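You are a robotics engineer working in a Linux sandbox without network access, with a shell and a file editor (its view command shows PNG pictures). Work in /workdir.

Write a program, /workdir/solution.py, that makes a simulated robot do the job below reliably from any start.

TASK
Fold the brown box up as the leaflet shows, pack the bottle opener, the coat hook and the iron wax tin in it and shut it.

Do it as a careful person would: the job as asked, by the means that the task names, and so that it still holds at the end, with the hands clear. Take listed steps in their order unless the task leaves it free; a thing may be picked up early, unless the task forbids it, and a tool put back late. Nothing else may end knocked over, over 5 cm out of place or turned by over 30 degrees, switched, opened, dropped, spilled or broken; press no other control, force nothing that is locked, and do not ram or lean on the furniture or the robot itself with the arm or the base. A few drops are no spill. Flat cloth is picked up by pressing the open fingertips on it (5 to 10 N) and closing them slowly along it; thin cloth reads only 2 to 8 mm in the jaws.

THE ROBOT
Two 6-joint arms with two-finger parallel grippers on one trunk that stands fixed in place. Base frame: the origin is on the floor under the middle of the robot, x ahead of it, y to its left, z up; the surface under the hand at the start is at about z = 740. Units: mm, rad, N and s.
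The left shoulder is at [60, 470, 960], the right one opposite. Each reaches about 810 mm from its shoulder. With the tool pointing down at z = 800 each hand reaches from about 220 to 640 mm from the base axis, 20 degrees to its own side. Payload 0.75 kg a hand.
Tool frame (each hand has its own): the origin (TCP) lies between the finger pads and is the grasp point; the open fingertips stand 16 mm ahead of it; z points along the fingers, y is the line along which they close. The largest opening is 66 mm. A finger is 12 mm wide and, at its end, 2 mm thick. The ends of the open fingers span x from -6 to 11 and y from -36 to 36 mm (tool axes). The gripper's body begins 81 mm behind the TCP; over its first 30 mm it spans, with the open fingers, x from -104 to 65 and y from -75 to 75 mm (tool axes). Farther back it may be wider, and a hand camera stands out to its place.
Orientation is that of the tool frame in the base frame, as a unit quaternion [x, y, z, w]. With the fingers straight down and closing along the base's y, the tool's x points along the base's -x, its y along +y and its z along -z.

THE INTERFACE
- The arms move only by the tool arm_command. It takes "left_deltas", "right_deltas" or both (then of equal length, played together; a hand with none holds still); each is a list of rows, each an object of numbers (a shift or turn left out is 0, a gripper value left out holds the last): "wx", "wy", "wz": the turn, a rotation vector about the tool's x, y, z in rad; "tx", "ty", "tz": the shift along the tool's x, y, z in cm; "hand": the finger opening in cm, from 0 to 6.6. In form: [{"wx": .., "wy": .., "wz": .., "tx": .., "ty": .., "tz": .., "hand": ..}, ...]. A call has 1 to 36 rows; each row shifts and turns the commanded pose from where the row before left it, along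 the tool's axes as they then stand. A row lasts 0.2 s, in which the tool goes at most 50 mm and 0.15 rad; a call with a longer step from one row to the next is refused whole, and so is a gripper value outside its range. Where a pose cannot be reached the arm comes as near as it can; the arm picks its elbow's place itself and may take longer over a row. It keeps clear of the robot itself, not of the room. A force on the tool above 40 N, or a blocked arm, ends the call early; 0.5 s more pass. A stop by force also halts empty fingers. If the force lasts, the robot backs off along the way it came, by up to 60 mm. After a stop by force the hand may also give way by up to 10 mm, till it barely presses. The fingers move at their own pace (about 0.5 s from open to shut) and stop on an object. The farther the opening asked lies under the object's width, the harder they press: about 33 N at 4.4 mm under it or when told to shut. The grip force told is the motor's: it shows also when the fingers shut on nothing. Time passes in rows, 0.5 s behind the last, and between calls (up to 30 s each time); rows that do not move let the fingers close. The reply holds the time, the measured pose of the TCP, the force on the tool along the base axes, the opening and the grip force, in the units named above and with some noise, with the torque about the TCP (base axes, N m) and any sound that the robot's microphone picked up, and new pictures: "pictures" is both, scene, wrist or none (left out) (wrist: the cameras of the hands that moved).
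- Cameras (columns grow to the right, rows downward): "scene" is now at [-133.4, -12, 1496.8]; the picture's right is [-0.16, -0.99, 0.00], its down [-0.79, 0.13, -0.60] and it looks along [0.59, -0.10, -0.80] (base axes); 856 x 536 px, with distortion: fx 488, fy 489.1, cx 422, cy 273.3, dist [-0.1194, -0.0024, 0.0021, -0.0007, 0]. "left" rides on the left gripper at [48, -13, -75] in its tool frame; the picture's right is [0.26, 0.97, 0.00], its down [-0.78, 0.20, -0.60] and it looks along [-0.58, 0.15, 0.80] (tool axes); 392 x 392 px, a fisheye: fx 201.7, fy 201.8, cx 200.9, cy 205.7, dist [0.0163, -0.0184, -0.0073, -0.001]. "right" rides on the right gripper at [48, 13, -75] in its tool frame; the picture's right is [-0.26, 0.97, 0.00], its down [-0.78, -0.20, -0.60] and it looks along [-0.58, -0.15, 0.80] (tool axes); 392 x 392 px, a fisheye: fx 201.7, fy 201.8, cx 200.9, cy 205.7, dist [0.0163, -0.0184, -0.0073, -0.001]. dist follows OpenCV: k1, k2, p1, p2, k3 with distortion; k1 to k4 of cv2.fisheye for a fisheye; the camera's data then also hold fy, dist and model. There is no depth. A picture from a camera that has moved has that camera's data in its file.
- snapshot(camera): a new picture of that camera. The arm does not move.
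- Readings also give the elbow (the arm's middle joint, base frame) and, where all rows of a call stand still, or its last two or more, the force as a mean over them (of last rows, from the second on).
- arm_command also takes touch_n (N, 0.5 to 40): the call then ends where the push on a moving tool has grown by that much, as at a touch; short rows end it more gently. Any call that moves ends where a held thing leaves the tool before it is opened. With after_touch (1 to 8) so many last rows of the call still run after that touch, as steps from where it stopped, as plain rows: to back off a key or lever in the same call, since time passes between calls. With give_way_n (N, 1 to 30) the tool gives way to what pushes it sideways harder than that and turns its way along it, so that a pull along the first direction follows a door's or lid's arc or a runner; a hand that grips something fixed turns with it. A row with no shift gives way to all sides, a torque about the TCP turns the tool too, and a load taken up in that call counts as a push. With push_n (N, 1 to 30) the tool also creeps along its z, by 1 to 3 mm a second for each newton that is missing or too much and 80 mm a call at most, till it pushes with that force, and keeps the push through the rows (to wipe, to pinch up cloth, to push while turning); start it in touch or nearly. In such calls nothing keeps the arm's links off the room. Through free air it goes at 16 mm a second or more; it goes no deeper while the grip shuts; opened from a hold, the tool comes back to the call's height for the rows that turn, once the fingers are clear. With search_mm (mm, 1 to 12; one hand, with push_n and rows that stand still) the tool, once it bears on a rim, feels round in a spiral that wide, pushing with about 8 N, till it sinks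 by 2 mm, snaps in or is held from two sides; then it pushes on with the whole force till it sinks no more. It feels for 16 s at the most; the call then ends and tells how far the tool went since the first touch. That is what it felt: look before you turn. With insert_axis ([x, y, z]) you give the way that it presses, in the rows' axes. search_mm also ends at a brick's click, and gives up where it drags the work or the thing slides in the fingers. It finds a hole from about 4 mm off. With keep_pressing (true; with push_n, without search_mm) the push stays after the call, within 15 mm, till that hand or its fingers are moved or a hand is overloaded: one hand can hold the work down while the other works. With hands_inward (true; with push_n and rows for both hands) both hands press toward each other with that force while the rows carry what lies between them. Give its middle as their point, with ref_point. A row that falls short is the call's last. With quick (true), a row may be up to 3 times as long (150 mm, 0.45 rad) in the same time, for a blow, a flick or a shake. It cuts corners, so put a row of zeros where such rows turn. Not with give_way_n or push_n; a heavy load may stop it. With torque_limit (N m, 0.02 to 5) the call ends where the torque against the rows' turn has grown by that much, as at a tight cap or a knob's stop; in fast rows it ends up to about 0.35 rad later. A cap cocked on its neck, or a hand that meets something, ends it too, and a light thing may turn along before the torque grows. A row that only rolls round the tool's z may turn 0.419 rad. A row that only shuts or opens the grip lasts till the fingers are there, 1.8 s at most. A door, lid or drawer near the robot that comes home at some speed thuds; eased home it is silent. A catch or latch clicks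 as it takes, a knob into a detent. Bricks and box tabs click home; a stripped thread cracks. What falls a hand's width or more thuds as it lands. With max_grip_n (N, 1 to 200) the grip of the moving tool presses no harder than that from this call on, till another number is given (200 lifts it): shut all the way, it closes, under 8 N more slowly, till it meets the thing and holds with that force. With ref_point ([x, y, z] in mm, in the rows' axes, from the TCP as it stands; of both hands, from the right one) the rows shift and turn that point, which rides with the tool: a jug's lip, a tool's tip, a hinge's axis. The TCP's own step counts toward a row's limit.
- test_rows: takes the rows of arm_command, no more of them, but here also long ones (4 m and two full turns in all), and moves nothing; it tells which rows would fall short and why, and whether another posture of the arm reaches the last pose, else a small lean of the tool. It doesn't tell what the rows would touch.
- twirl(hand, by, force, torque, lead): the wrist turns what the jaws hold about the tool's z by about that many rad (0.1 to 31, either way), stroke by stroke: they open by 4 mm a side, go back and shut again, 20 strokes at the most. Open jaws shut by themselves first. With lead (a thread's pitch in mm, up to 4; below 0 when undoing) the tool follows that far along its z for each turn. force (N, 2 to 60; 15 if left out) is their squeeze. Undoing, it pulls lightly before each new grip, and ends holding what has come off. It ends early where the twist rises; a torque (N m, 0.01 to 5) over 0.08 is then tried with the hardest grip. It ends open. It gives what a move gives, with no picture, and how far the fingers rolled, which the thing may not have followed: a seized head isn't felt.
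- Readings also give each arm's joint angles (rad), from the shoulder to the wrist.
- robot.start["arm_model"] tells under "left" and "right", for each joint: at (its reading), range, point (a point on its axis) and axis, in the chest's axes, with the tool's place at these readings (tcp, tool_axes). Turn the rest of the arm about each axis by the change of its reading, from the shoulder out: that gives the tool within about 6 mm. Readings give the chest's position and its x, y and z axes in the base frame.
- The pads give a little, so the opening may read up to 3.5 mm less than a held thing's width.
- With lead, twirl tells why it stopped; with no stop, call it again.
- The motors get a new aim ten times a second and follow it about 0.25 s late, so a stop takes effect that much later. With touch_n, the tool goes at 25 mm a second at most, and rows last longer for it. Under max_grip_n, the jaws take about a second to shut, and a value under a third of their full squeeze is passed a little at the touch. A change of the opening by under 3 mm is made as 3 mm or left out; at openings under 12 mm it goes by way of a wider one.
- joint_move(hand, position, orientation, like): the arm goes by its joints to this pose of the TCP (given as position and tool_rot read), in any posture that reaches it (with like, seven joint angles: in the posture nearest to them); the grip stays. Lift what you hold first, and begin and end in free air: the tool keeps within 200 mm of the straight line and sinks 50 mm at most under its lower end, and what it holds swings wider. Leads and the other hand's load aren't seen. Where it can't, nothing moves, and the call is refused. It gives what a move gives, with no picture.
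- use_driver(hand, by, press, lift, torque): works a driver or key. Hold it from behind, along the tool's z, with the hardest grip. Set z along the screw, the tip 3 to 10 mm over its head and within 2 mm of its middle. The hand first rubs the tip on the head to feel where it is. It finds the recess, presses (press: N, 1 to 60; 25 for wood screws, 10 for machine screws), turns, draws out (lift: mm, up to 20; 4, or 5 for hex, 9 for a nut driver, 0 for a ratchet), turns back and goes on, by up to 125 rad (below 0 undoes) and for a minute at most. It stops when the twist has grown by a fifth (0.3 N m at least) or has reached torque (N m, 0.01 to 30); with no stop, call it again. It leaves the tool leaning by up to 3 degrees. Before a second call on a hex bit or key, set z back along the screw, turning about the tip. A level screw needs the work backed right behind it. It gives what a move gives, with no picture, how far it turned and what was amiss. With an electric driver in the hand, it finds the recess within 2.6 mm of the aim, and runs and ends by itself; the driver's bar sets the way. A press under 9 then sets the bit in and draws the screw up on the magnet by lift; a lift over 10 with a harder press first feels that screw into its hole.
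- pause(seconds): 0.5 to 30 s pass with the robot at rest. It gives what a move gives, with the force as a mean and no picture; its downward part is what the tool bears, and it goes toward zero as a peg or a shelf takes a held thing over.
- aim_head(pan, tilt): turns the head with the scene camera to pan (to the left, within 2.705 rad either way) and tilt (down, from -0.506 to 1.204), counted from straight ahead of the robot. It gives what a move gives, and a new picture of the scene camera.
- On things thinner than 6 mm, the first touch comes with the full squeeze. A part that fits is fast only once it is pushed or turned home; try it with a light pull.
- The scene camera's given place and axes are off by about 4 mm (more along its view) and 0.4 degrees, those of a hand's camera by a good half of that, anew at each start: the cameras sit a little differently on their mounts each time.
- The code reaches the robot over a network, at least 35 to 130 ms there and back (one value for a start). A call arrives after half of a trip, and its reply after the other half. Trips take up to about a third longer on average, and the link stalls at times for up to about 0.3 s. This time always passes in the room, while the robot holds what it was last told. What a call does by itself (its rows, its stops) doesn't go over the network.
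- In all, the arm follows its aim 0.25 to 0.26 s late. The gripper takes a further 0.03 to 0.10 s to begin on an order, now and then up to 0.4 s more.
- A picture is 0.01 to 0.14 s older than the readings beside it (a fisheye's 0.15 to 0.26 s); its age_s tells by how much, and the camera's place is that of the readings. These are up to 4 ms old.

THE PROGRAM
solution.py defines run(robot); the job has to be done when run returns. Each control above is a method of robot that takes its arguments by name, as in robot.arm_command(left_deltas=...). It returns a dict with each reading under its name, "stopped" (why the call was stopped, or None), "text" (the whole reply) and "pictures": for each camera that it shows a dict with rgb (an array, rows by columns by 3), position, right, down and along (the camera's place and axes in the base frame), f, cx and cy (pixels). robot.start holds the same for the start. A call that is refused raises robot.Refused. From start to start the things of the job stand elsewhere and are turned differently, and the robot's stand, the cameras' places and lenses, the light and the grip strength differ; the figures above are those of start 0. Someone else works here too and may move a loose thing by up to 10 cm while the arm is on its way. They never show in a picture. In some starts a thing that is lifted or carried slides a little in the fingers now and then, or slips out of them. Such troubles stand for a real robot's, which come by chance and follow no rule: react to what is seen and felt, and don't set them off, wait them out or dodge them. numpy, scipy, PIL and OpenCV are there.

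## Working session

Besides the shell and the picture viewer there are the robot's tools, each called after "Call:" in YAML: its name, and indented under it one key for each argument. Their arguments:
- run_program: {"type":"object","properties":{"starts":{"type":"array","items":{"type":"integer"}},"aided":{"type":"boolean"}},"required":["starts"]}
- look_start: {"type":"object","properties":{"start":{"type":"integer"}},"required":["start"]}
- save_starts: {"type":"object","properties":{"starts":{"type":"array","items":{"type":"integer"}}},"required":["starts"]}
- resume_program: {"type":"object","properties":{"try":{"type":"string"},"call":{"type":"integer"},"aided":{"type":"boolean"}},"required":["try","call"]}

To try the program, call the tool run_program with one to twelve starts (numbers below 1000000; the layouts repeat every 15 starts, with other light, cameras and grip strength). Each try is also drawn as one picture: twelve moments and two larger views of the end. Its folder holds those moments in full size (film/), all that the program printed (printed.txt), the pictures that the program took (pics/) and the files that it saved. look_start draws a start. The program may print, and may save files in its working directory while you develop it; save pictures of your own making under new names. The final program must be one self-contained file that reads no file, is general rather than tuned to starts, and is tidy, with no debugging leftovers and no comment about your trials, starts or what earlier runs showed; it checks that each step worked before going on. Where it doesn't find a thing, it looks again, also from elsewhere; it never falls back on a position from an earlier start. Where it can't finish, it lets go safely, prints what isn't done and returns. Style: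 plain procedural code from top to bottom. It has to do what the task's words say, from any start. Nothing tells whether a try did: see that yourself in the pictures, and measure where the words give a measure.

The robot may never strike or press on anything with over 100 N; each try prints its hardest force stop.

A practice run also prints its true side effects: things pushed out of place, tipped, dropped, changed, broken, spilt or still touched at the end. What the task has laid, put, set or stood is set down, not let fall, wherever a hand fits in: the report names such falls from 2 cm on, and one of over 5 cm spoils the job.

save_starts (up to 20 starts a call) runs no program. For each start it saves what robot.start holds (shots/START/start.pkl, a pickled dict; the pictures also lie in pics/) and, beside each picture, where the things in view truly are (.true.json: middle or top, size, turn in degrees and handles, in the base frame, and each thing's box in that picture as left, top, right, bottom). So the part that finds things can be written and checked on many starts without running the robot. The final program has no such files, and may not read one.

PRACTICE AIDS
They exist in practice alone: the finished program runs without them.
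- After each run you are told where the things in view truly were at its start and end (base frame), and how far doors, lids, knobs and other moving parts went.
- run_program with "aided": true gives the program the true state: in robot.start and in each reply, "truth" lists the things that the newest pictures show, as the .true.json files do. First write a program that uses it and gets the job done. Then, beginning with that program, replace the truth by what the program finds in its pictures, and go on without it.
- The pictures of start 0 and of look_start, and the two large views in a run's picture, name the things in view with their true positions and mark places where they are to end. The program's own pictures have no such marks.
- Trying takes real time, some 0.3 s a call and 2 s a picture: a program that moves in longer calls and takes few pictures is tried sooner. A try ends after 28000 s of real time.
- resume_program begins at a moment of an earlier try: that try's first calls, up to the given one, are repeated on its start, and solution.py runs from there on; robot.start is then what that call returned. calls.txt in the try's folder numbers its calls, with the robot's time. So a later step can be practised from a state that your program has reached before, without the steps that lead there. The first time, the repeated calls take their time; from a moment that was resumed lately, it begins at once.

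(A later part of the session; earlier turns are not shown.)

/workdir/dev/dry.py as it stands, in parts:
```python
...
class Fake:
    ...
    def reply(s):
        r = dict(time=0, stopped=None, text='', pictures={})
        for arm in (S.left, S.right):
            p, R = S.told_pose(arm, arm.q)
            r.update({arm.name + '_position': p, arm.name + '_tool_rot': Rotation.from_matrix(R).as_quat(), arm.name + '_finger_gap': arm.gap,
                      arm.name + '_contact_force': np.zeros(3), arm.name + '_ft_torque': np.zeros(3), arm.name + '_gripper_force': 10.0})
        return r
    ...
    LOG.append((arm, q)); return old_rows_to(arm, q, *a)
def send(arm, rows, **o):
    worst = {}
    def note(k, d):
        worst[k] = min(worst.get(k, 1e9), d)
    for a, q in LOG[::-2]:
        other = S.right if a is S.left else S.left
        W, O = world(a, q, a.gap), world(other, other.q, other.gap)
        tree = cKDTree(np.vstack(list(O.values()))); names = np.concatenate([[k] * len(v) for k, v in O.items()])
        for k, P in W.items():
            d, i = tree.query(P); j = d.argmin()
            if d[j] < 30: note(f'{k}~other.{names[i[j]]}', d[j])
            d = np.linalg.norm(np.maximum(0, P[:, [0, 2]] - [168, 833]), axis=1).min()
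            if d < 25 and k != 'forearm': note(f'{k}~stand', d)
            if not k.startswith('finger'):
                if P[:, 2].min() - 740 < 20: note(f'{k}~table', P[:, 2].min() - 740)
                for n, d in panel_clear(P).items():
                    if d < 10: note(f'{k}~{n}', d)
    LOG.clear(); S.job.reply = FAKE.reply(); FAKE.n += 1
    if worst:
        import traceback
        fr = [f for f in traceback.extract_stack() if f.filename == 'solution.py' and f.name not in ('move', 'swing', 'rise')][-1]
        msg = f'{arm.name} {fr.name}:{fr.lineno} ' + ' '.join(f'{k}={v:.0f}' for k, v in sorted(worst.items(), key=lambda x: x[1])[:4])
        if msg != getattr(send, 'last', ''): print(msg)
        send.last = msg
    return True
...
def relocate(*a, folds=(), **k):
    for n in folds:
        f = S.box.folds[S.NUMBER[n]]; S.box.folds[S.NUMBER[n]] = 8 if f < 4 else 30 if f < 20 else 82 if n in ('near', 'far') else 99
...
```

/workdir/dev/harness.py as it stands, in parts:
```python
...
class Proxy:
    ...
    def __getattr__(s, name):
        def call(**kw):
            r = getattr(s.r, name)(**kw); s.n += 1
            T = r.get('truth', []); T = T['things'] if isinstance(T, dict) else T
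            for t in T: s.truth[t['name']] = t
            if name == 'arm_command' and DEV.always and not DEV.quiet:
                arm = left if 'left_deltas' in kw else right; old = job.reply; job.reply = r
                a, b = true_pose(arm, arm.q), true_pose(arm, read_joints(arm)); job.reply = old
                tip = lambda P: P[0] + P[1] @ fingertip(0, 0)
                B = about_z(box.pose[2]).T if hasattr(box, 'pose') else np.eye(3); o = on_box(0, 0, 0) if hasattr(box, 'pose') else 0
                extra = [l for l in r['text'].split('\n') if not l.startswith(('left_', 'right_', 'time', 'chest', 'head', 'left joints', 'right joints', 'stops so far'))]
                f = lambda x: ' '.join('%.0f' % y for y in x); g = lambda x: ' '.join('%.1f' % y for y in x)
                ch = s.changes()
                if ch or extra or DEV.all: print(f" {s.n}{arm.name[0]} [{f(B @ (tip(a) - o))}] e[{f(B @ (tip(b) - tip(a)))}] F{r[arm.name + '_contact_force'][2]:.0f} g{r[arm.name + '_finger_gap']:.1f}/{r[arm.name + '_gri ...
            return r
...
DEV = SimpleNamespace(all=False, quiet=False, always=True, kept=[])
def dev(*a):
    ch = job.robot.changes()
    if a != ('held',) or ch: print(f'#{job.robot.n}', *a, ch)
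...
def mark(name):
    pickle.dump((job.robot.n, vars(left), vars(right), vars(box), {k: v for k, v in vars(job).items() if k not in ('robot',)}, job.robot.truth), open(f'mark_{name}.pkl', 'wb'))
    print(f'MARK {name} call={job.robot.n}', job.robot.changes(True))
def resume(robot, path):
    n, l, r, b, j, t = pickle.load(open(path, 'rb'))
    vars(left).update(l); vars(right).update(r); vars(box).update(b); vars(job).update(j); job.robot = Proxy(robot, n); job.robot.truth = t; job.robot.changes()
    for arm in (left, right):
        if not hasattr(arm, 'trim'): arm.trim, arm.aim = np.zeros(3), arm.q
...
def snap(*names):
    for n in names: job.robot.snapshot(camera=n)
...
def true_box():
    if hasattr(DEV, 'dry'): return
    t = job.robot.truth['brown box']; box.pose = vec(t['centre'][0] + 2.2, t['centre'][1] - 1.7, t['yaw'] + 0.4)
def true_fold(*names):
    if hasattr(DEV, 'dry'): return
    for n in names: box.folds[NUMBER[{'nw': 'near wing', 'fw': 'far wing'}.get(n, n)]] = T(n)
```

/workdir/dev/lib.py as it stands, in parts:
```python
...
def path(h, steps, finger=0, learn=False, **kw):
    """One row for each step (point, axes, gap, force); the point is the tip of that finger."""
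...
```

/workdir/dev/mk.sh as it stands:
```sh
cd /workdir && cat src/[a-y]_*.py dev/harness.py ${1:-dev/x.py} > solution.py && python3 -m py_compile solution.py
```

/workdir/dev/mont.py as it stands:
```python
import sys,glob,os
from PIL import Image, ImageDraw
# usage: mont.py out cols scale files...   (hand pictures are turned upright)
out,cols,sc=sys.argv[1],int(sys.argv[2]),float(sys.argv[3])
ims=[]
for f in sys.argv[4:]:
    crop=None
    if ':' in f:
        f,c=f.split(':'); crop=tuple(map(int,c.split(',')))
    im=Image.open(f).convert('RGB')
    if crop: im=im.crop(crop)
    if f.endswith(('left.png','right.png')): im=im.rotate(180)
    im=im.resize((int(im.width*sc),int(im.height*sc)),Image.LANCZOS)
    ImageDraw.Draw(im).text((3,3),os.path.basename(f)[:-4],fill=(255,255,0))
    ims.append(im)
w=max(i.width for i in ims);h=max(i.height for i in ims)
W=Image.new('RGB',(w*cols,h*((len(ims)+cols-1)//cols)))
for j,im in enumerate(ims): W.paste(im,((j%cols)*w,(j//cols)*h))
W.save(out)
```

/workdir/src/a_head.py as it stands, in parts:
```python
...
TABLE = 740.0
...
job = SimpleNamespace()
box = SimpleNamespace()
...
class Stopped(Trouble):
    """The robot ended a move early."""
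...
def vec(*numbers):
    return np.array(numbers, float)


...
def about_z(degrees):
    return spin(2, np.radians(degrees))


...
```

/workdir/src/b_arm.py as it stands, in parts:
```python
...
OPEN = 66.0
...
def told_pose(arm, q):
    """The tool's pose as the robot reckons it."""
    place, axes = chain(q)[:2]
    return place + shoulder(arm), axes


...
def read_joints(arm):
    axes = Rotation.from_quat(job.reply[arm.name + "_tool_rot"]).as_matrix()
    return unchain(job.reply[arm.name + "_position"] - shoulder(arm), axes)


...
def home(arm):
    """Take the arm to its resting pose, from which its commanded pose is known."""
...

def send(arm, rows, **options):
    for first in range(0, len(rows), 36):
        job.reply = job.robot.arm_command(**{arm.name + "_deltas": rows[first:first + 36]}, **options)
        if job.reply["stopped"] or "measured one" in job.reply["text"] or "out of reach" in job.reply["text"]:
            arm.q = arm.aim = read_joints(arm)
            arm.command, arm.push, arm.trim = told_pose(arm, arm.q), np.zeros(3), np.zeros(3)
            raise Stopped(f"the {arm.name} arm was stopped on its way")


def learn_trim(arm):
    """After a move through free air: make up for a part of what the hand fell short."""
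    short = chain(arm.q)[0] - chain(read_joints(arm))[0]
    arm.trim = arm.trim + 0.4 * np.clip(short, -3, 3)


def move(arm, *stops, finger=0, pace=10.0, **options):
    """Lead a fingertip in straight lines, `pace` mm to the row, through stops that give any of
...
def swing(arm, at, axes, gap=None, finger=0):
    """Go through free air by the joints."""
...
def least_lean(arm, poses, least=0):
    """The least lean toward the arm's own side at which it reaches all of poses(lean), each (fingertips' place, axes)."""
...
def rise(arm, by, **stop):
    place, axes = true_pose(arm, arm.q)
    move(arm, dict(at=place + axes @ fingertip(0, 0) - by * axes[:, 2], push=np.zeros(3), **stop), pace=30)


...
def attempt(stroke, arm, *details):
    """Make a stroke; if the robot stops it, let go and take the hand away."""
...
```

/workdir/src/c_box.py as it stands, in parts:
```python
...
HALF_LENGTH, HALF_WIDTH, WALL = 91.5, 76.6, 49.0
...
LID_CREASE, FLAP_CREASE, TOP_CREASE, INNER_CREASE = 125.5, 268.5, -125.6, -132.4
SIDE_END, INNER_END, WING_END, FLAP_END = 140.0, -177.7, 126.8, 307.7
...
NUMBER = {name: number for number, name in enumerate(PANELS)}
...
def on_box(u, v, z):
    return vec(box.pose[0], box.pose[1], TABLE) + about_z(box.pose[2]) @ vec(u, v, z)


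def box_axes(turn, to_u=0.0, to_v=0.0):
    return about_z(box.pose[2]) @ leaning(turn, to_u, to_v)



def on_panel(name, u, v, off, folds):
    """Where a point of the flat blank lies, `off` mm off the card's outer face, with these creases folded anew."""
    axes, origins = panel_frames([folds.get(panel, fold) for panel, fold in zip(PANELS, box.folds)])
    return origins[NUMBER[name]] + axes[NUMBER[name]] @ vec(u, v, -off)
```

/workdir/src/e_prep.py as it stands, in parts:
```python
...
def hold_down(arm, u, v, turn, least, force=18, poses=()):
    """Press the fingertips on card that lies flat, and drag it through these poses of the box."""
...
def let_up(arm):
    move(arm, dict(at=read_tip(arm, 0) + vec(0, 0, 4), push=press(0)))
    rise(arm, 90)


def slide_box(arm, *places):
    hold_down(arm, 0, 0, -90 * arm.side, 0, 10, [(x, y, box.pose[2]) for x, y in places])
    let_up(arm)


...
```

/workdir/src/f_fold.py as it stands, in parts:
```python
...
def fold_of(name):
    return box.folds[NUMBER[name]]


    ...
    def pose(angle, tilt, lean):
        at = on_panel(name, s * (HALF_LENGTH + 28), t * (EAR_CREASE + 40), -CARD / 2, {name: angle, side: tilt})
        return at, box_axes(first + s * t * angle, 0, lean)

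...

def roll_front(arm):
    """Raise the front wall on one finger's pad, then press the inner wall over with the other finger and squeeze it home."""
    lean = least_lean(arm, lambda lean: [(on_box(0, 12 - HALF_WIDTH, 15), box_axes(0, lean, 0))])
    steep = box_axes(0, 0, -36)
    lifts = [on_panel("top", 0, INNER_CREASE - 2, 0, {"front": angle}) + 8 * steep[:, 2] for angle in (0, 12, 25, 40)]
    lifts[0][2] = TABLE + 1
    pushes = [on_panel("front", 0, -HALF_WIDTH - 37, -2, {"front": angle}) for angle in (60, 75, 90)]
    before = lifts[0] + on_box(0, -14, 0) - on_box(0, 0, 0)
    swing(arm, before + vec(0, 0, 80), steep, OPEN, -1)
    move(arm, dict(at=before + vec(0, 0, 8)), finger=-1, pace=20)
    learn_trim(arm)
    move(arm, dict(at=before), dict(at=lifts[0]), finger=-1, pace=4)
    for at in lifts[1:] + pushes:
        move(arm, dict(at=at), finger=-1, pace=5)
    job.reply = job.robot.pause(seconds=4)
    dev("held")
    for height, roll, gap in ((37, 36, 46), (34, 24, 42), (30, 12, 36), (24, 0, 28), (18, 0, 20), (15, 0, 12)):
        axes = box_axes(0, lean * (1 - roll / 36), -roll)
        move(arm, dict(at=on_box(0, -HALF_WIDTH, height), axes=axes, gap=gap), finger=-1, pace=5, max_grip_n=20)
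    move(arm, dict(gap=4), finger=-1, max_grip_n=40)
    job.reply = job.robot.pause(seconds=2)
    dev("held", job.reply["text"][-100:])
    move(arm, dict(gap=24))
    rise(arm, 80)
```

View /workdir/runs/038_start0/film.png

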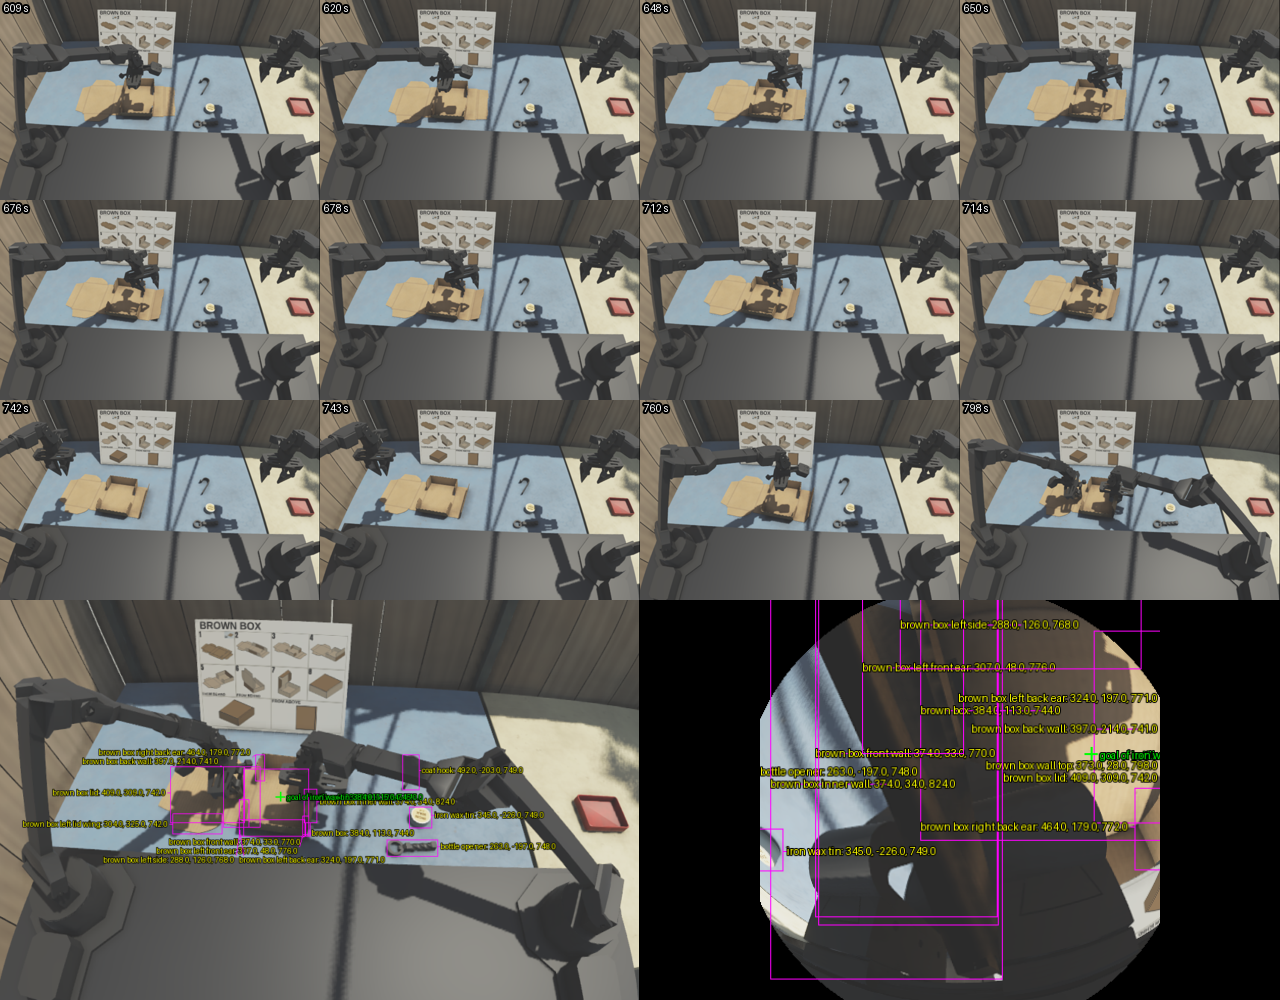

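```bash
cd /workdir && python3 - <<'E'
s=open('src/f_fold.py').read()
s=s[:s.index('def roll_front')]
s+='''def reach_in(arm, at, axes, gap, finger, back):
    """Bring a fingertip down beside its place, `back` mm (box axes) from it, and then to it."""
    before = at + about_z(box.pose[2]) @ vec(*back)
    swing(arm, before + vec(0, 0, 85), axes, gap, finger)
    move(arm, dict(at=before + vec(0, 0, 8)), finger=finger, pace=20)
    learn_trim(arm)
    move(arm, dict(at=before), dict(at=at), finger=finger, pace=4)


def raise_front(arm):
    """Get a finger under the inner wall's edge and push it up and over, with the front wall behind it."""
    steep = box_axes(0, 0, -40)
    top, inner = fold_of("top"), fold_of("inner")
    scoops = [on_panel("inner", 0, INNER_END, 0, dict(front=front, top=top + more, inner=inner + more)) + 13 * steep[:, 2]
              for front, more in ((0, 0), (8, 3), (16, 6))]
    scoops[0][2] = max(scoops[0][2], TABLE + 2)
    reach_in(arm, scoops[0], steep, 22.0, -1, (0, -16, 0))
    for at in scoops[1:]:
        move(arm, dict(at=at), finger=-1, pace=5)
    for front, top, inner, lean in ((30, 15, 18, 40), (45, 20, 20, 40), (60, 25, 22, 40), (72, 29, 26, 40), (82, 35, 31, 38),
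                                    (88, 48, 42, 32), (88, 58, 51, 26), (86, 68, 60, 18)):
        at = on_panel("inner", 0, INNER_CREASE - 31, 0, dict(front=front, top=top, inner=inner))
        move(arm, dict(at=at, axes=box_axes(0, 0, -lean)), finger=-1, pace=5)
    job.reply = job.robot.pause(seconds=8)
    dev("held")
    for front, top, inner in ((80, 52, 46), (66, 44, 38), (50, 34, 30)):
        move(arm, dict(at=on_panel("inner", 0, INNER_CREASE - 31, 3, dict(front=front, top=top, inner=inner))), finger=-1, pace=7)
    rise(arm, 60)
    box.folds[[NUMBER["front"], NUMBER["top"], NUMBER["inner"]]] = 50, 38, 33


def lock_front(arm):
    """Push the front wall upright with one finger, press the inner wall down with the other and squeeze it home."""
    lean = least_lean(arm, lambda lean: [(on_box(0, 12 - HALF_WIDTH, 15), box_axes(0, lean, 0))])
    pushes = [on_panel("front", 0, -HALF_WIDTH - 40, 0, dict(front=angle)) for angle in np.linspace(fold_of("front") - 5, 92, 4)]
    reach_in(arm, pushes[0], box_axes(0, 0, -45), OPEN, -1, (0, -20, 0))
    for at in pushes[1:]:
        move(arm, dict(at=at), finger=-1, pace=5)
    for height, roll, gap in ((41, 45, 54), (41, 32, 44), (38, 20, 39), (34, 8, 35), (27, 0, 30), (20, 0, 22), (16, 0, 14)):
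        axes = box_axes(0, lean * (1 - roll / 45), -roll)
        move(arm, dict(at=on_box(0, -HALF_WIDTH - 1, height), axes=axes, gap=gap), finger=-1, pace=5, max_grip_n=20)
    move(arm, dict(gap=4), finger=-1, max_grip_n=40)
    job.reply = job.robot.pause(seconds=2)
    dev("held", job.reply["text"][-100:])
    move(arm, dict(gap=24))
    rise(arm, 80)
'''
open('src/f_fold.py','w').write(s)
E
cat > dev/x.py <<'E'
def run(robot):
    resume(robot, '/workdir/runs/038_start0/mark_at165.pkl')
    for k in range(3):
        total = fold_of('top') + fold_of('inner')
        if total > 8: break
        attempt(curl, left, 'inner', 5, 6.8 + min(60 - 52 * np.cos(np.radians(max(total - 8, 0))), 22), int(total > 5) + int(total > 24))
        snap('scene'); true_fold('top', 'inner')
        if hasattr(DEV, 'dry'): box.folds[NUMBER['top']] = box.folds[NUMBER['inner']] = (6, 17, 45)[k]
        relocate(left)
    slide_box(left, (368, 110)); relocate()
    hold_down(left, 0, 42, 90, 26); mark('held')
    DEV.all = True
    raise_front(right)
    snap('scene', 'right'); true_fold('front', 'top', 'inner'); true_box(); mark('raised')
    lock_front(right)
    let_up(left); snap('scene', 'left', 'right'); mark('front')
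E
sh dev/mk.sh && python3 dev/dry.py
```

```text
right raise_front:768 rail~other.eye=30
right lock_front:786 rail~other.eye=28
right lock_front:786 rail~other.eye=10
right lock_front:786 rail~other.eye=11
right lock_front:786 rail~other.eye=15
right lock_front:787 rail~other.eye=20
right lock_front:790 rail~other.eye=20
right lock_front:791 rail~other.eye=28
dry ok 62 calls
```

```bash
cd /workdir && sed -i 's/hold_down(left, 0, 42, 90, 26)/hold_down(left, 0, 42, 90, 30)/' dev/x.py && sh dev/mk.sh && python3 dev/dry.py
```

```text
right lock_front:786 rail~other.eye=15
right lock_front:786 rail~other.eye=18
right lock_front:786 rail~other.eye=22
right lock_front:787 rail~other.eye=27
right lock_front:790 rail~other.eye=27
dry ok 62 calls
```

Call:
resume_program:
  try: "038_start0"
  call: 361
  aided: true

```text
start 0: the program crashed; ended at 723 s after 58 calls; force stops 0; side effects: gift box is still touched; gift box front is still touched; picture: runs/039_start0/film.png
truly, at the start (base frame, mm): brown box middle [433.0, 10.0, 741.0], turned -1.0 degrees; bottle opener middle [263.0, -197.0, 748.0], turned 95.0 degrees; brown box inside top [433.0, 11.0, 743.0], turned -1.0 degrees; coat hook middle [492.0, -203.0, 749.0], turned 150.0 degrees; iron wax tin middle [345.0, -226.0, 749.0], turned 75.0 degrees; brown box left side middle [317.0, 11.0, 741.0], turned to 0.0 degrees (shut 90.0, open 0.0); brown box left front ear middle [316.0, -92.0, 741.0], turned to -0.0 degrees (shut 90.0, open 0.0); brown box left back ear middle [318.0, 111.0, 741.0], turned to 0.0 degrees (shut 90.0, open 0.0); brown box front wall middle [432.0, -92.0, 741.0], turned to -0.0 degrees (shut 90.0, open 0.0); brown box back wall middle [434.0, 111.0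, 741.0], turned to -0.0 degrees (shut 90.0, open 0.0); brown box wall top middle [431.0, -120.0, 741.0], turned to -0.0 degrees (shut 90.0, open 0.0); brown box inner wall middle [431.0, -147.0, 741.0], turned to -0.0 degrees (shut 90.0, open 0.0); brown box right side middle [549.0, 8.0, 741.0], turned to 0.0 degrees (shut 90.0, open 0.0); brown box left lid wing middle [329.0, 211.0, 741.0], turned to 0.0 degrees (shut 90.0, open 0.0); brown box right front ear middle [548.0, -94.0, 741.0], turned to -0.0 degrees (shut 90.0, open 0.0); brown box lid middle [435.0, 207.0, 741.0], turned to 0.0 degrees (shut 90.0, open 0.0)
truly, at the end (base frame, mm): brown box middle [374.0, 114.0, 741.0], turned -3.0 degrees; bottle opener middle [263.0, -197.0, 748.0], turned 95.0 degrees; brown box inside top [374.0, 116.0, 743.0], turned -3.0 degrees; coat hook middle [492.0, -203.0, 749.0], turned 150.0 degrees; iron wax tin middle [345.0, -226.0, 749.0], turned 75.0 degrees; brown box inner wall middle [371.0, 45.0, 819.0], turned to 9.1 degrees (shut 90.0, open 0.0); brown box wall top middle [370.0, 35.0, 794.0], turned to 17.9 degrees (shut 90.0, open 0.0); brown box back wall middle [378.0, 215.0, 742.0], turned to 0.1 degrees (shut 90.0, open 0.0); brown box front wall middle [370.0, 36.0, 766.0], turned to 85.8 degrees (shut 90.0, open 0.0); brown box left back ear middle [306.0, 192.0, 772.0], turned to 87.5 degrees (shut 90.0, open 0.0); brown box right back ear middle [449.0, 185.0, 773.0], turned to 88.2 degrees (shut 90.0, open 0.0); brown box right front ear middle [440.0, 37.0, 773.0], turned to 88.2 degrees (shut 90.0, open 0.0); brown box left front ear middle [301.0, 43.0, 773.0], turned to 88.3 degrees (shut 90.0, open 0.0); brown box left side middle [276.0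, 118.0, 765.0], turned to 74.4 degrees (shut 90.0, open 0.0); brown box right side middle [472.0, 109.0, 765.0], turned to 74.2 degrees (shut 90.0, open 0.0); brown box lid middle [383.0, 311.0, 742.0], turned to -0.1 degrees (shut 90.0, open 0.0)
truly, parts that move: brown box left side turns from 90 (shut) to 0 (open) degrees: 0 at the start, 0 to 77.5 on the way, 74.4 at the end; brown box left front ear turns from 90 (shut) to 0 (open) degrees: -0 at the start, -0 to 129.7 on the way, 88.3 at the end; brown box left back ear turns from 90 (shut) to 0 (open) degrees: 0 at the start, 0 to 87.9 on the way, 87.5 at the end; brown box front wall turns from 90 (shut) to 0 (open) degrees: -0 at the start, -0.3 to 98.4 on the way, 85.8 at the end; brown box back wall turns from 90 (shut) to 0 (open) degrees: -0 at the start, -0 to 0.1 on the way, 0.1 at the end; brown box wall top turns from 90 (shut) to 0 (open) degrees: -0 at the start, -0 to 44.3 on the way, 17.9 at the end; brown box inner wall turns from 90 (shut) to 0 (open) degrees: -0 at the start, -0 to 29.4 on the way, 9.1 at the end; brown box right side turns from 90 (shut) to 0 (open) degrees: 0 at the start, 0 to 74.8 on the way, 74.2 at the end
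/0 front=11.1 inner=17.6 top=12.4
 398r [0 -131 65] e[0 -4 -6] F-3 g22.1/1 front=18.3 inner=25.2 top=18.7
 399r [-0 -110 80] e[3 -4 -3] F1 g22.1/1 front=37.3
 400r [0 -86 88] e[4 -3 -0] F3 g21.8/0 front=57.4
 401r [0 -65 88] e[5 -3 -1] F3 g21.8/0 front=76.6 inner=20.2 nfe=85.9 top=14.8
 402r [0 -46 81] e[4 -2 4] F4 g22.7/3 front=93.6 inner=15.4 nfe=106.5 ffe=103.4 top=12.4
 403r [-0 -33 64] e[5 1 8] F7 g21.6/0 box=374,114,0/-3/0 front=97.7 inner=28.2 nfe=127.6 near=74.2 ffe=126.0 far=73.8 top=30.8
 404r [-0 -33 51] e[5 4 14] F9 g21.3/0 nfe=126.8 near=73.4 ffe=128.0 top=41.3
 405r [-0 -37 41] e[5 9 23] F13 g21.0/0 front=98.4 far=73.1
#406 held nfe=129.7 near=74.5 ffe=130.1 far=74.2 top=44.3
 407r [0 -39 64] e[5 0 6] F0 g21.8/0 front=89.2 inner=25.1 nfe=104.6 ffe=104.8 top=43.1
 408r [-0 -60 76] e[2 1 3] F-0 g21.6/1 front=83.7 inner=19.8 nfe=89.4 ffe=89.5 top=34.4
 409r [-0 -90 79] e[1 -1 1] F-1 g21.6/0 front=70.4 inner=15.1 nfe=84.7 ffe=86.3 top=27.0
 410r [-0 -108 136] e[1 -0 -0] F-1 g21.6/0 front=56.3 inner=13.2 top=23.6
MARK raised call=412 box=374,114,0/-3/0 front=56.3 inner=13.2 nbe=87.5 nfe=84.7 near=74.4 fbe=88.2 ffe=86.3 far=74.2 top=23.6
 413r [0 -99 140] e[1 -0 -0] F-2 g66.1/0 
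 414r [-0 -99 63] e[-0 -2 -1] F2 g66.1/0 
 415r [0 -79 55] e[1 1 -0] F2 g66.1/0 
 416r [0 -72 60] e[-0 -0 -2] F2 g66.1/0 front=59.6
 417r [-0 -63 64] e[1 -2 -2] F3 g66.1/0 front=71.1
 418r [0 -53 65] e[1 -1 -2] F3 g66.1/0 front=85.1 nfe=88.0 ffe=88.0
 419r [-0 -59 60] e[4 -1 6] F0 g53.5/1 front=85.9 inner=9.1 top=17.9 stopped in row 4 (right hand): the held thing left the tool; the commanded pose is now the measured one
Traceback (most recent call last):
  File "solution.py", line 872, in run
    lock_front(right)
    ~~~~~~~~~~^^^^^^^
  File "solution.py", line 786, in lock_front
    move(arm, dict(at=on_box(0, -HALF_WIDTH - 1, height), axes=axes, gap=gap), finger=-1, pace=5, max_grip_n=20)
    ~~~~^^^^^^^^^^^^^^^^^^^^^^^^^^^^^^^^^^^^^^^^^^^^^^^^^^^^^^^^^^^^^^^^^^^^^^^^^^^^^^^^^^^^^^^^^^^^^^^^^^^^^^^^
  File "solution.py", line 257, in move
    send(arm, rows, **options)
    ~~~~^^^^^^^^^^^^^^^^^^^^^^
  File "solution.py", line 220, in send
    raise Stopped(f"the {arm.name} arm was stopped on its way")
<run_path>.Stopped: the right arm was stopped on its way
```

```bash
cd /workdir && head -28 runs/039_start0/printed.txt; ls runs/039_start0/pics | tail -8; python3 - <<'E'
import pickle,json,glob
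f=sorted(glob.glob('/workdir/runs/039_start0/pics/*scene.json'))[-1]
print(open(f).read()[:600])
E
```

```text
 364l [5 -151 2] e[1 -1 0] F20 g66.1/2 box=368,160,0/-1/0
#367 level -2.5 0.7223272055357484 
 368l [5 -151 2] e[1 0 0] F8 g65.2/0 box=368,161,1/-1/0
 369l [5 -151 2] e[1 3 0] F9 g59.1/8 box=368,161,0/-1/0
 370l [5 -147 8] e[0 3 -0] F9 g58.5/6 box=370,164,0/-2/0 inner=6.8 top=7.4
 371l [5 -145 13] e[-0 4 -1] F10 g57.4/6 box=371,166,0/-2/0 inner=12.2 top=12.9
 372l [5 -142 17] e[-1 4 -0] F9 g54.0/5 box=372,168,1/-3/0 inner=14.0 top=21.0
 373l [5 -137 22] e[-0 3 -1] F24 g49.0/7 box=372,171,1/-3/0 inner=28.2 top=18.7
#374 held inner=29.4 top=17.7
 375l [5 -148 23] e[-0 -0 0] F0 g65.8/0 box=370,172,1/-3/0 inner=10.1 top=5.8
#380 seen 321 [372.6 169.8  -2.4] 
 383l [-0 0 3] e[-2 2 -0] F18 g4.8/0 box=371,171,0/-3/0
 384l [-2 -60 3] e[9 12 -0] F14 g4.8/0 box=377,123,0/-2/0
 385l [-9 -69 3] e[12 13 -0] F13 g4.8/0 box=374,114,0/-2/0
 386l [5 3 7] e[0 0 -1] F-2 g5.0/0 box=373,114,1/-3/0
#389 seen 272 [375.5 112.1  -2.2] 
 392l [-0 42 6] e[1 0 -1] F22 g5.0/0 box=373,114,0/-3/0
MARK held call=392 box=373,114,0/-3/0 inner=10.1 nbe=87.5 nfe=83.8 near=77.5 fbe=88.2 ffe=85.4 far=74.7 top=5.8
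 393r [-0 -176 95] e[0 -1 -0] F1 g21.6/0 
 394r [0 -176 18] e[-1 -0 0] F4 g21.6/0 
 395r [0 -160 10] e[-1 0 -0] F2 g21.6/0 
 396r [0 -155 29] e[0 -1 -2] F-5 g21.8/0 front=5.5 inner=13.1 top=8.7
 397r [-0 -147 46] e[-0 -3 -3] F-6 g21.8/0 front=11.1 inner=17.6 top=12.4
 398r [0 -131 65] e[0 -4 -6] F-3 g22.1/1 front=18.3 inner=25.2 top=18.7
 399r [-0 -110 80] e[3 -4 -3] F1 g22.1/1 front=37.3
 400r [0 -86 88] e[4 -3 -0] F3 g21.8/0 front=57.4
 401r [0 -65 88] e[5 -3 -1] F3 g21.8/0 front=76.6 inner=20.2 nfe=85.9 top=14.8
 402r [0 -46 81] e[4 -2 4] F4 g22.7/3 front=93.6 inner=15.4 nfe=106.5 ffe=103.4 top=12.4
435_left.json
435_left.png
444_scene.json
444_scene.png
467_scene.json
467_scene.png
468_right.json
468_right.png
{"position": [-135.9, 3.4, 1493.1], "right": [0.0491, -0.9988, -0.0001], "down": [-0.8295, -0.0407, -0.5571], "along": [0.5564, 0.0274, -0.8305], "f": 488.0, "cx": 422.0, "cy": 273.3, "fy": 489.1, "dist": [-0.1194, -0.0024, 0.0021, -0.0007, 0], "model": "radial", "age_s": 0.025}
```

```bash
cd /workdir && cat > /tmp/p.py <<'E'
import sys; sys.path.insert(0,'/workdir')
import solution as S, numpy as np
S.box.pose=S.vec(0,0,0); S.box.folds=np.zeros(len(S.PANELS))
for f,t,i,d,lean,gap in ((36,30,27,26,45,44),(50,32,29,26,45,44),(62,36,33,26,45,44),(70,42,38,26,45,42),(75,49,44,26,42,40),(77,60,55,26,28,35),(78,71,66,26,14,31),(80,80,76,27,4,25),(84,85,84,29,0,17),(88,88,88,33,0,11)):
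    F=dict(front=f,top=t,inner=i)
    P=S.on_panel('inner',0,S.INNER_CREASE-d,0,F); A=S.box_axes(0,0,-lean); O=P-gap*A[:,1]
    c=S.on_panel('front',0,-S.HALF_WIDTH,0,F); e=S.on_panel('front',0,-S.HALF_WIDTH-1,0,F)-c; n=S.on_panel('front',0,-S.HALF_WIDTH,1,F)-c
    a=S.on_panel('inner',0,S.INNER_CREASE,-3,F); b=S.on_panel('inner',0,S.INNER_END,-3,F)
    print(f,t,i,'phi',f+t+i,'P',(P-[0,0,740])[1:],'O',(O-[0,0,740])[1:],'radius %.1f clear %.1f'%((O-c)@e,(O-c)@n),'under at ear %.1f'%(a[2]-740+(b[2]-a[2])*(-73.3-a[1])/(b[1]-a[1])))
E
python3 /tmp/p.py
```

```text
36 30 27 phi 93 P [-119.1   62.6] O [-150.3   31.4] radius 77.2 clear 17.6 under at ear 880.0
50 32 29 phi 111 P [-101.1   70.6] O [-132.2   39.5] radius 64.8 clear 16.7 under at ear 134.7
62 36 33 phi 131 P [-82.7  72.1] O [-113.8   41. ] radius 52.4 clear 12.8 under at ear 78.4
70 42 38 phi 150 P [-69.   68.1] O [-98.7  38.5] radius 42.3 clear 6.7 under at ear 62.2
75 49 44 phi 168 P [-60.4  61.3] O [-90.1  34.6] radius 35.4 clear 3.0 under at ear 55.5
77 60 55 phi 192 P [-56.9  49.9] O [-87.8  33.5] radius 33.7 clear 2.2 under at ear 50.4
78 71 66 phi 215 P [-58.8  39.2] O [-88.9  31.7] radius 32.1 clear 4.2 under at ear 45.7
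80 80 76 phi 236 P [-62.4  30.5] O [-87.3  28.8] radius 28.7 clear 4.3 under at ear 41.4
84 85 84 phi 253 P [-65.1  24.2] O [-82.1  24.2] radius 23.2 clear 1.6 under at ear 40.7
88 88 88 phi 264 P [-66.6  18.3] O [-77.6  18.3] radius 16.8 clear -1.1 under at ear 53.5
```

```bash
cd /workdir && python3 - <<'E'
s=open('src/f_fold.py').read()
s=s[:s.index('def raise_front')]
s+='''def on_inner_wall(depth, front, top, inner, off=0.0):
    return on_panel("inner", 0, INNER_CREASE - depth, off, dict(front=front, top=top, inner=inner))


def raise_front(arm):
    """Get a finger under the inner wall's edge and push it up and over, with the front wall behind it."""
    steep = box_axes(0, 0, -40)
    scoops = [on_inner_wall(INNER_CREASE - INNER_END, front, fold_of("top") + more, fold_of("inner") + more) + 13 * steep[:, 2]
              for front, more in ((0, 0), (8, 3), (16, 6))]
    scoops[0][2] = max(scoops[0][2], TABLE + 2)
    reach_in(arm, scoops[0], steep, 22.0, -1, (0, -16, 0))
    for at in scoops[1:]:
        move(arm, dict(at=at), finger=-1, pace=5)
    for folds in ((30, 17, 20), (42, 25, 25), (54, 34, 32), (62, 45, 42), (66, 55, 50)):
        move(arm, dict(at=on_inner_wall(28, *folds)), finger=-1, pace=5)
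    job.reply = job.robot.pause(seconds=8)
    dev("held")
    move(arm, *(dict(at=on_inner_wall(28, *folds, off=3)) for folds in ((54, 44, 40), (42, 35, 32), (30, 26, 24))), finger=-1, pace=7)
    rise(arm, 60)
    box.folds[[NUMBER["front"], NUMBER["top"], NUMBER["inner"]]] = 36, 30, 27


def lock_front(arm):
    """Roll the inner wall over the ears with one finger, back the front wall with the other and squeeze them together."""
    lean = least_lean(arm, lambda lean: [(on_box(0, 12 - HALF_WIDTH, 15), box_axes(0, lean, 0))])
    begin = on_inner_wall(26, fold_of("front"), fold_of("top"), fold_of("inner"), off=2)
    reach_in(arm, begin, box_axes(0, 0, -45), 44.0, 1, (0, -22, 0))
    for depth, *folds, roll, gap in ((26, 50, 32, 29, 45, 44), (26, 62, 36, 33, 45, 44), (26, 70, 42, 38, 45, 42), (26, 76, 49, 44, 42, 38),
                                     (26, 79, 60, 55, 28, 33), (26, 82, 70, 65, 14, 28), (27, 85, 79, 75, 4, 22), (29, 87, 85, 84, 0, 16),
                                     (33, 89, 88, 88, 0, 12)):
        move(arm, dict(at=on_inner_wall(depth, *folds), axes=box_axes(0, lean * (1 - roll / 45), -roll), gap=gap), finger=1, pace=4, max_grip_n=20)
    move(arm, dict(gap=4), finger=0, max_grip_n=40)
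    job.reply = job.robot.pause(seconds=2)
    dev("held", job.reply["text"][-100:])
    move(arm, dict(gap=24))
    rise(arm, 80)
'''
open('src/f_fold.py','w').write(s)
s=open('src/b_arm.py').read()
a=s.index('def send('); b=s.index('def learn_trim')
s=s[:a]+'''def send(arm, rows, **options):
    for first in range(0, len(rows), 36):
        job.reply = job.robot.arm_command(**{arm.name + "_deltas": rows[first:first + 36]}, **options)
        if "left the tool" in (job.reply["stopped"] or "") and len(rows) - first <= 36:
            # Card slid out from between the fingers, which only cut the call short.
            place, axes = arm.command
            job.robot.joint_move(hand=arm.name, position=place.tolist(), orientation=Rotation.from_matrix(axes).as_quat().tolist())
            job.reply = job.robot.arm_command(**{arm.name + "_deltas": [dict(hand=float(arm.gap) / 10), {}]})
        if job.reply["stopped"] or "measured one" in job.reply["text"] or "out of reach" in job.reply["text"]:
            arm.q = arm.aim = read_joints(arm)
            arm.command, arm.push, arm.trim = told_pose(arm, arm.q), np.zeros(3), np.zeros(3)
            raise Stopped(f"the {arm.name} arm was stopped on its way")


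'''+s[b:]
open('src/b_arm.py','w').write(s)
E
cat > dev/x.py <<'E'
def run(robot):
    resume(robot, '/workdir/runs/039_start0/mark_held.pkl')
    DEV.all = True
    raise_front(right)
    snap('scene', 'right'); true_fold('front', 'top', 'inner'); true_box(); mark('raised')
    lock_front(right)
    let_up(left); snap('scene', 'left', 'right'); mark('front')
E
sh dev/mk.sh && python3 dev/dry.py; grep -n "stopped" runs/039_start0/calls.txt | tail -2; tail -3 runs/039_start0/calls.txt | cut -c1-300
```

```text
right lock_front:790 rail~other.eye=24
right lock_front:791 rail~other.eye=24
right lock_front:794 rail~other.eye=24
dry ok 29 calls
417 719.5 s arm_command
418 720.6 s arm_command
419 723.3 s arm_command
```

Call:
resume_program:
  try: "039_start0"
  call: 392
  aided: true

```text
start 0: the program ran to its end; ended at 737 s after 38 calls; force stops 0; side effects: gift box inner is still touched; picture: runs/040_start0/film.png
truly, at the start (base frame, mm): brown box middle [433.0, 10.0, 741.0], turned -1.0 degrees; bottle opener middle [263.0, -197.0, 748.0], turned 95.0 degrees; brown box inside top [433.0, 11.0, 743.0], turned -1.0 degrees; coat hook middle [492.0, -203.0, 749.0], turned 150.0 degrees; iron wax tin middle [345.0, -226.0, 749.0], turned 75.0 degrees; brown box left side middle [317.0, 11.0, 741.0], turned to 0.0 degrees (shut 90.0, open 0.0); brown box left front ear middle [316.0, -92.0, 741.0], turned to -0.0 degrees (shut 90.0, open 0.0); brown box left back ear middle [318.0, 111.0, 741.0], turned to 0.0 degrees (shut 90.0, open 0.0); brown box front wall middle [432.0, -92.0, 741.0], turned to -0.0 degrees (shut 90.0, open 0.0); brown box back wall middle [434.0, 111.0, 741.0], turned to -0.0 degrees (shut 90.0, open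 0.0); brown box wall top middle [431.0, -120.0, 741.0], turned to -0.0 degrees (shut 90.0, open 0.0); brown box inner wall middle [431.0, -147.0, 741.0], turned to -0.0 degrees (shut 90.0, open 0.0); brown box right side middle [549.0, 8.0, 741.0], turned to 0.0 degrees (shut 90.0, open 0.0); brown box left lid wing middle [329.0, 211.0, 741.0], turned to 0.0 degrees (shut 90.0, open 0.0); brown box right front ear middle [548.0, -94.0, 741.0], turned to -0.0 degrees (shut 90.0, open 0.0); brown box lid middle [435.0, 207.0, 741.0], turned to 0.0 degrees (shut 90.0, open 0.0)
truly, at the end (base frame, mm): brown box middle [374.0, 123.0, 741.0], turned -3.0 degrees; bottle opener middle [263.0, -197.0, 748.0], turned 95.0 degrees; brown box inside top [374.0, 125.0, 743.0], turned -3.0 degrees; coat hook middle [492.0, -203.0, 749.0], turned 150.0 degrees; iron wax tin middle [345.0, -226.0, 749.0], turned 75.0 degrees; brown box inner wall middle [371.0, 51.0, 821.0], turned to 4.0 degrees (shut 90.0, open 0.0); brown box wall top middle [370.0, 45.0, 794.0], turned to 10.6 degrees (shut 90.0, open 0.0); brown box front wall middle [370.0, 45.0, 766.0], turned to 87.7 degrees (shut 90.0, open 0.0); brown box left front ear middle [296.0, 55.0, 775.0], turned to 91.8 degrees (shut 90.0, open 0.0); brown box right back ear middle [455.0, 193.0, 775.0], turned to 88.2 degrees (shut 90.0, open 0.0); brown box left back ear middle [302.0, 201.0, 775.0], turned to 87.5 degrees (shut 90.0, open 0.0); brown box right front ear middle [446.0, 47.0, 776.0], turned to 92.1 degrees (shut 90.0, open 0.0); brown box back wall middle [379.0, 224.0, 741.0], turned to 0.0 degrees (shut 90.0, open 0.0); brown box left side middle [273.0, 128.0, 764.0], turned to 67.1 degrees (shut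 90.0, open 0.0); brown box right side middle [476.0, 118.0, 764.0], turned to 64.5 degrees (shut 90.0, open 0.0); brown box lid middle [384.0, 320.0, 741.0], turned to 0.0 degrees (shut 90.0, open 0.0)
truly, parts that move: brown box left side turns from 90 (shut) to 0 (open) degrees: 0 at the start, 0 to 77.5 on the way, 67.1 at the end; brown box left front ear turns from 90 (shut) to 0 (open) degrees: -0 at the start, -0 to 158.6 on the way, 91.8 at the end; brown box left back ear turns from 90 (shut) to 0 (open) degrees: 0 at the start, 0 to 87.8 on the way, 87.5 at the end; brown box front wall turns from 90 (shut) to 0 (open) degrees: -0 at the start, -0.3 to 118.7 on the way, 87.7 at the end; brown box back wall turns from 90 (shut) to 0 (open) degrees: -0 at the start, -0 to 0.1 on the way, 0 at the end; brown box wall top turns from 90 (shut) to 0 (open) degrees: -0 at the start, -0 to 24.1 on the way, 10.6 at the end; brown box inner wall turns from 90 (shut) to 0 (open) degrees: -0 at the start, -3.1 to 29.4 on the way, 4 at the end; brown box right side turns from 90 (shut) to 0 (open) degrees: 0 at the start, 0 to 74.7 on the way, 64.5 at the end
-3 g22.1/1 front=19.3 inner=25.2 top=18.8
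 399r [0 -108 76] e[4 -4 -1] F4 g22.1/1 front=39.1
 400r [-0 -85 80] e[7 -5 -1] F3 g21.8/0 front=60.6 inner=21.0 top=15.6
 401r [-0 -66 74] e[7 -0 7] F8 g22.7/3 front=85.2 inner=8.3 nfe=88.3 ffe=88.1 top=7.3
 402r [0 -57 65] e[7 4 15] F13 g23.8/11 front=98.2 inner=-1.7 nfe=128.6 near=73.6 ffe=128.6 far=73.6 top=5.0
#403 held box=374,114,0/-3/0 front=99.9 inner=-3.1 nfe=122.3 near=67.1 ffe=129.5 far=70.3
 404r [0 -124 66] e[2 46 9] F0 g21.8/0 front=78.3 inner=1.8 nfe=84.6 ffe=86.3 top=7.4 stopped in row 4 (right hand): the held thing left the tool; the commanded pose is now the measured one
 406r [0 -124 66] e[2 1 1] F-3 g21.8/0 front=54.1
 407r [0 -162 111] e[1 2 1] F-2 g21.8/0 
MARK raised call=409 box=374,114,0/-3/0 front=53.5 inner=1.7 nbe=87.5 nfe=84.6 near=67.0 fbe=88.2 ffe=86.3 far=70.2 top=7.1
 410r [0 -162 138] e[0 1 2] F-2 g44.0/0 
 411r [0 -162 61] e[-1 0 0] F1 g44.0/0 
 412r [0 -140 53] e[1 0 0] F3 g44.0/0 
 413r [0 -117 55] e[2 -1 1] F3 g43.7/0 front=67.7
 414r [-0 -98 57] e[2 -1 0] F3 g43.7/0 front=81.1 nfe=85.7
 415r [0 -84 53] e[3 -2 0] F3 g43.7/0 front=91.9 nfe=94.5 ffe=94.5 top=8.2
 416r [0 -73 48] e[6 -2 2] F4 g37.5/0 box=374,115,0/-2/0 front=98.0 inner=6.2 nfe=112.8 ffe=117.4 far=69.3 top=13.5
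 417r [0 -70 41] e[7 2 11] F8 g32.8/0 front=105.3 inner=8.0 nfe=141.2 near=66.0 ffe=146.3 far=67.7 top=15.9
 418r [0 -69 35] e[7 7 19] F10 g28.0/1 front=108.8 inner=12.0 nfe=149.3 near=63.3 ffe=150.1 far=63.6 top=21.8
 419r [0 -70 29] e[8 12 27] F15 g22.7/1 front=110.8 nfe=150.8 near=60.6 ffe=150.8 far=60.6 top=24.1
 420r [0 -72 24] e[8 11 29] F16 g16.5/1 front=112.3 inner=3.5 nfe=151.9 near=58.6 ffe=151.7 far=58.5 top=15.1
 421r [0 -72 18] e[8 15 34] F20 g12.0/2 front=114.0 near=56.2 far=56.1 top=12.8
 422r [0 -72 18] e[8 17 35] F19 g5.0/3 front=112.4 nfe=146.8 near=55.4 ffe=146.7 far=55.3 top=11.3
#423 held  1.0, 0.0], [-0.0002, 0.0, 1.0]]
head pan, tilt: [0.049, 0.981]
stops so far: 1, the hardest at 40 N 
 424r [0 -72 18] e[8 13 31] F18 g23.8/0 front=118.7 nfe=158.6 near=52.1 ffe=159.4 far=52.1 top=17.5
 425r [-8 -72 98] e[-0 -0 1] F-4 g23.5/0 box=374,115,1/-3/0 front=91.9 inner=4.2 nfe=95.5 near=66.4 ffe=95.8 far=64.0 top=10.8
 426l [0 42 10] e[8 -11 22] F-3 g5.0/0 box=374,119,0/-3/0 front=89.9 nfe=92.5 ffe=92.8
 427l [-2 87 87] e[7 -8 20] F-3 g5.0/0 box=374,122,0/-3/0 front=88.2
MARK front call=430 box=374,123,0/-3/0 front=87.8 inner=4.0 nbe=87.5 nfe=91.8 near=67.1 fbe=88.2 ffe=92.1 far=64.5 top=10.6
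```

```bash
cd /workdir && head -9 runs/040_start0/printed.txt; ls runs/040_start0/film; python3 dev/mont.py /tmp/m.png 3 2.2 $(for f in runs/040_start0/film/0[2-7]*; do echo $f:330,190,540,340; done)
```

```text
 393r [-0 -176 95] e[-1 -1 -0] F2 g21.6/0 
 394r [0 -176 18] e[-1 -1 0] F4 g21.6/0 
 395r [0 -160 10] e[-0 -0 -0] F1 g21.6/0 
 396r [0 -155 29] e[-1 -1 -2] F-4 g21.8/1 front=5.4 inner=13.2 top=8.7
 397r [-0 -147 46] e[-0 -3 -4] F-4 g21.8/0 front=10.5 inner=17.8 top=12.6
 398r [-0 -128 63] e[2 -6 -5] F-3 g22.1/1 front=19.3 inner=25.2 top=18.8
 399r [0 -108 76] e[4 -4 -1] F4 g22.1/1 front=39.1
 400r [-0 -85 80] e[7 -5 -1] F3 g21.8/0 front=60.6 inner=21.0 top=15.6
 401r [-0 -66 74] e[7 -0 7] F8 g22.7/3 front=85.2 inner=8.3 nfe=88.3 ffe=88.1 top=7.3
00_620s.png
01_620s.png
02_655s.png
03_655s.png
04_689s.png
05_689s.png
06_707s.png
07_707s.png
08_736s.png
09_736s.png
10_737s.png
11_737s.png
```

View /tmp/m.png

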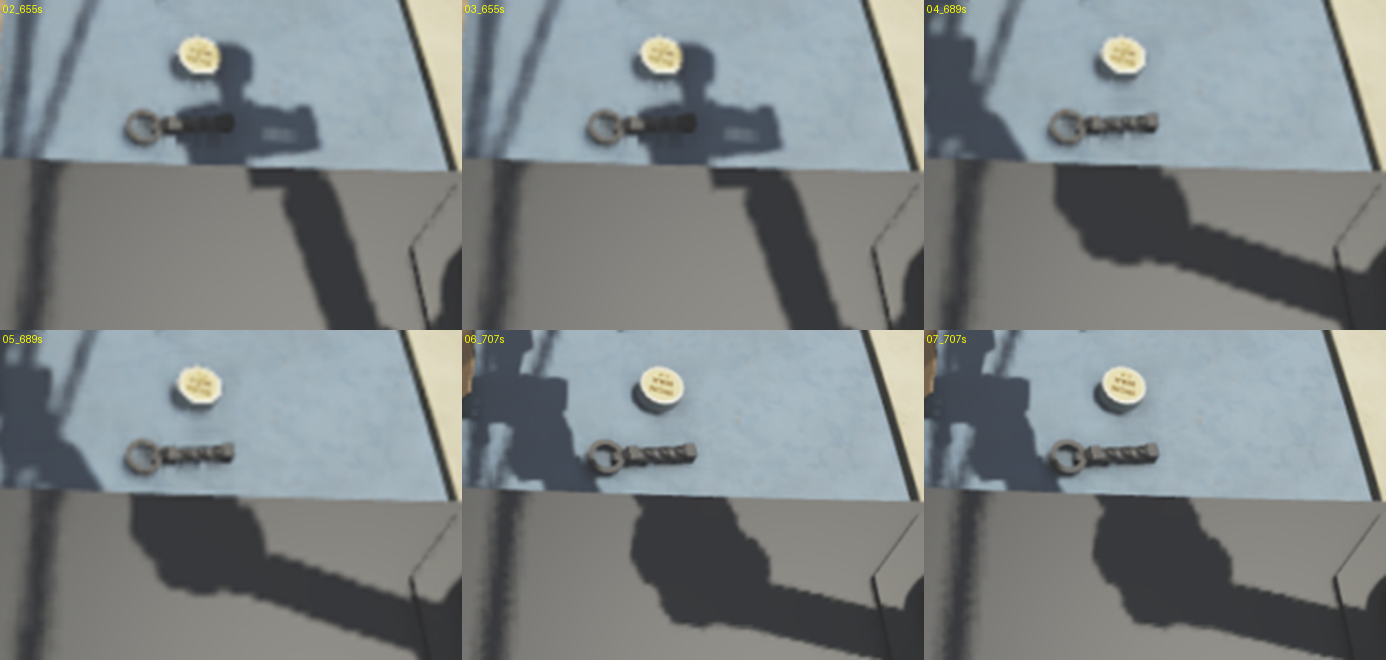

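```bash
cd /workdir && sed -i 's/reach_in(arm, scoops\[0\], steep, 22.0, -1/reach_in(arm, scoops[0], steep, OPEN, -1/' src/f_fold.py && python3 - <<'E'
s=open('/workdir/dev/harness.py').read()
s=s.replace("""            if name == 'arm_command' and DEV.always""","""            if name == 'joint_move' and DEV.all: print(f' {s.n} joint_move', r['left_contact_force'], r['left_position'], r['right_position'], [l for l in r['text'].split('\\n') if not l.startswith(('left_', 'right_', 'time', 'chest', 'head', 'left joints', 'right joints', 'stops so far'))])
            if name == 'arm_command' and r['stopped']: print(f' {s.n} stop', r['left_contact_force'], r['left_position'], r['right_position'])
            if name == 'arm_command' and DEV.always""")
open('/workdir/dev/harness.py','w').write(s)
s=open('/workdir/src/f_fold.py').read()
s=s.replace('dev("held", job.reply["text"][-100:])','dev("held")')
open('/workdir/src/f_fold.py','w').write(s)
E
sh dev/mk.sh && python3 dev/dry.py
```

```text
right lock_front:790 rail~other.eye=24
right lock_front:791 rail~other.eye=24
right lock_front:794 rail~other.eye=24
dry ok 29 calls
```

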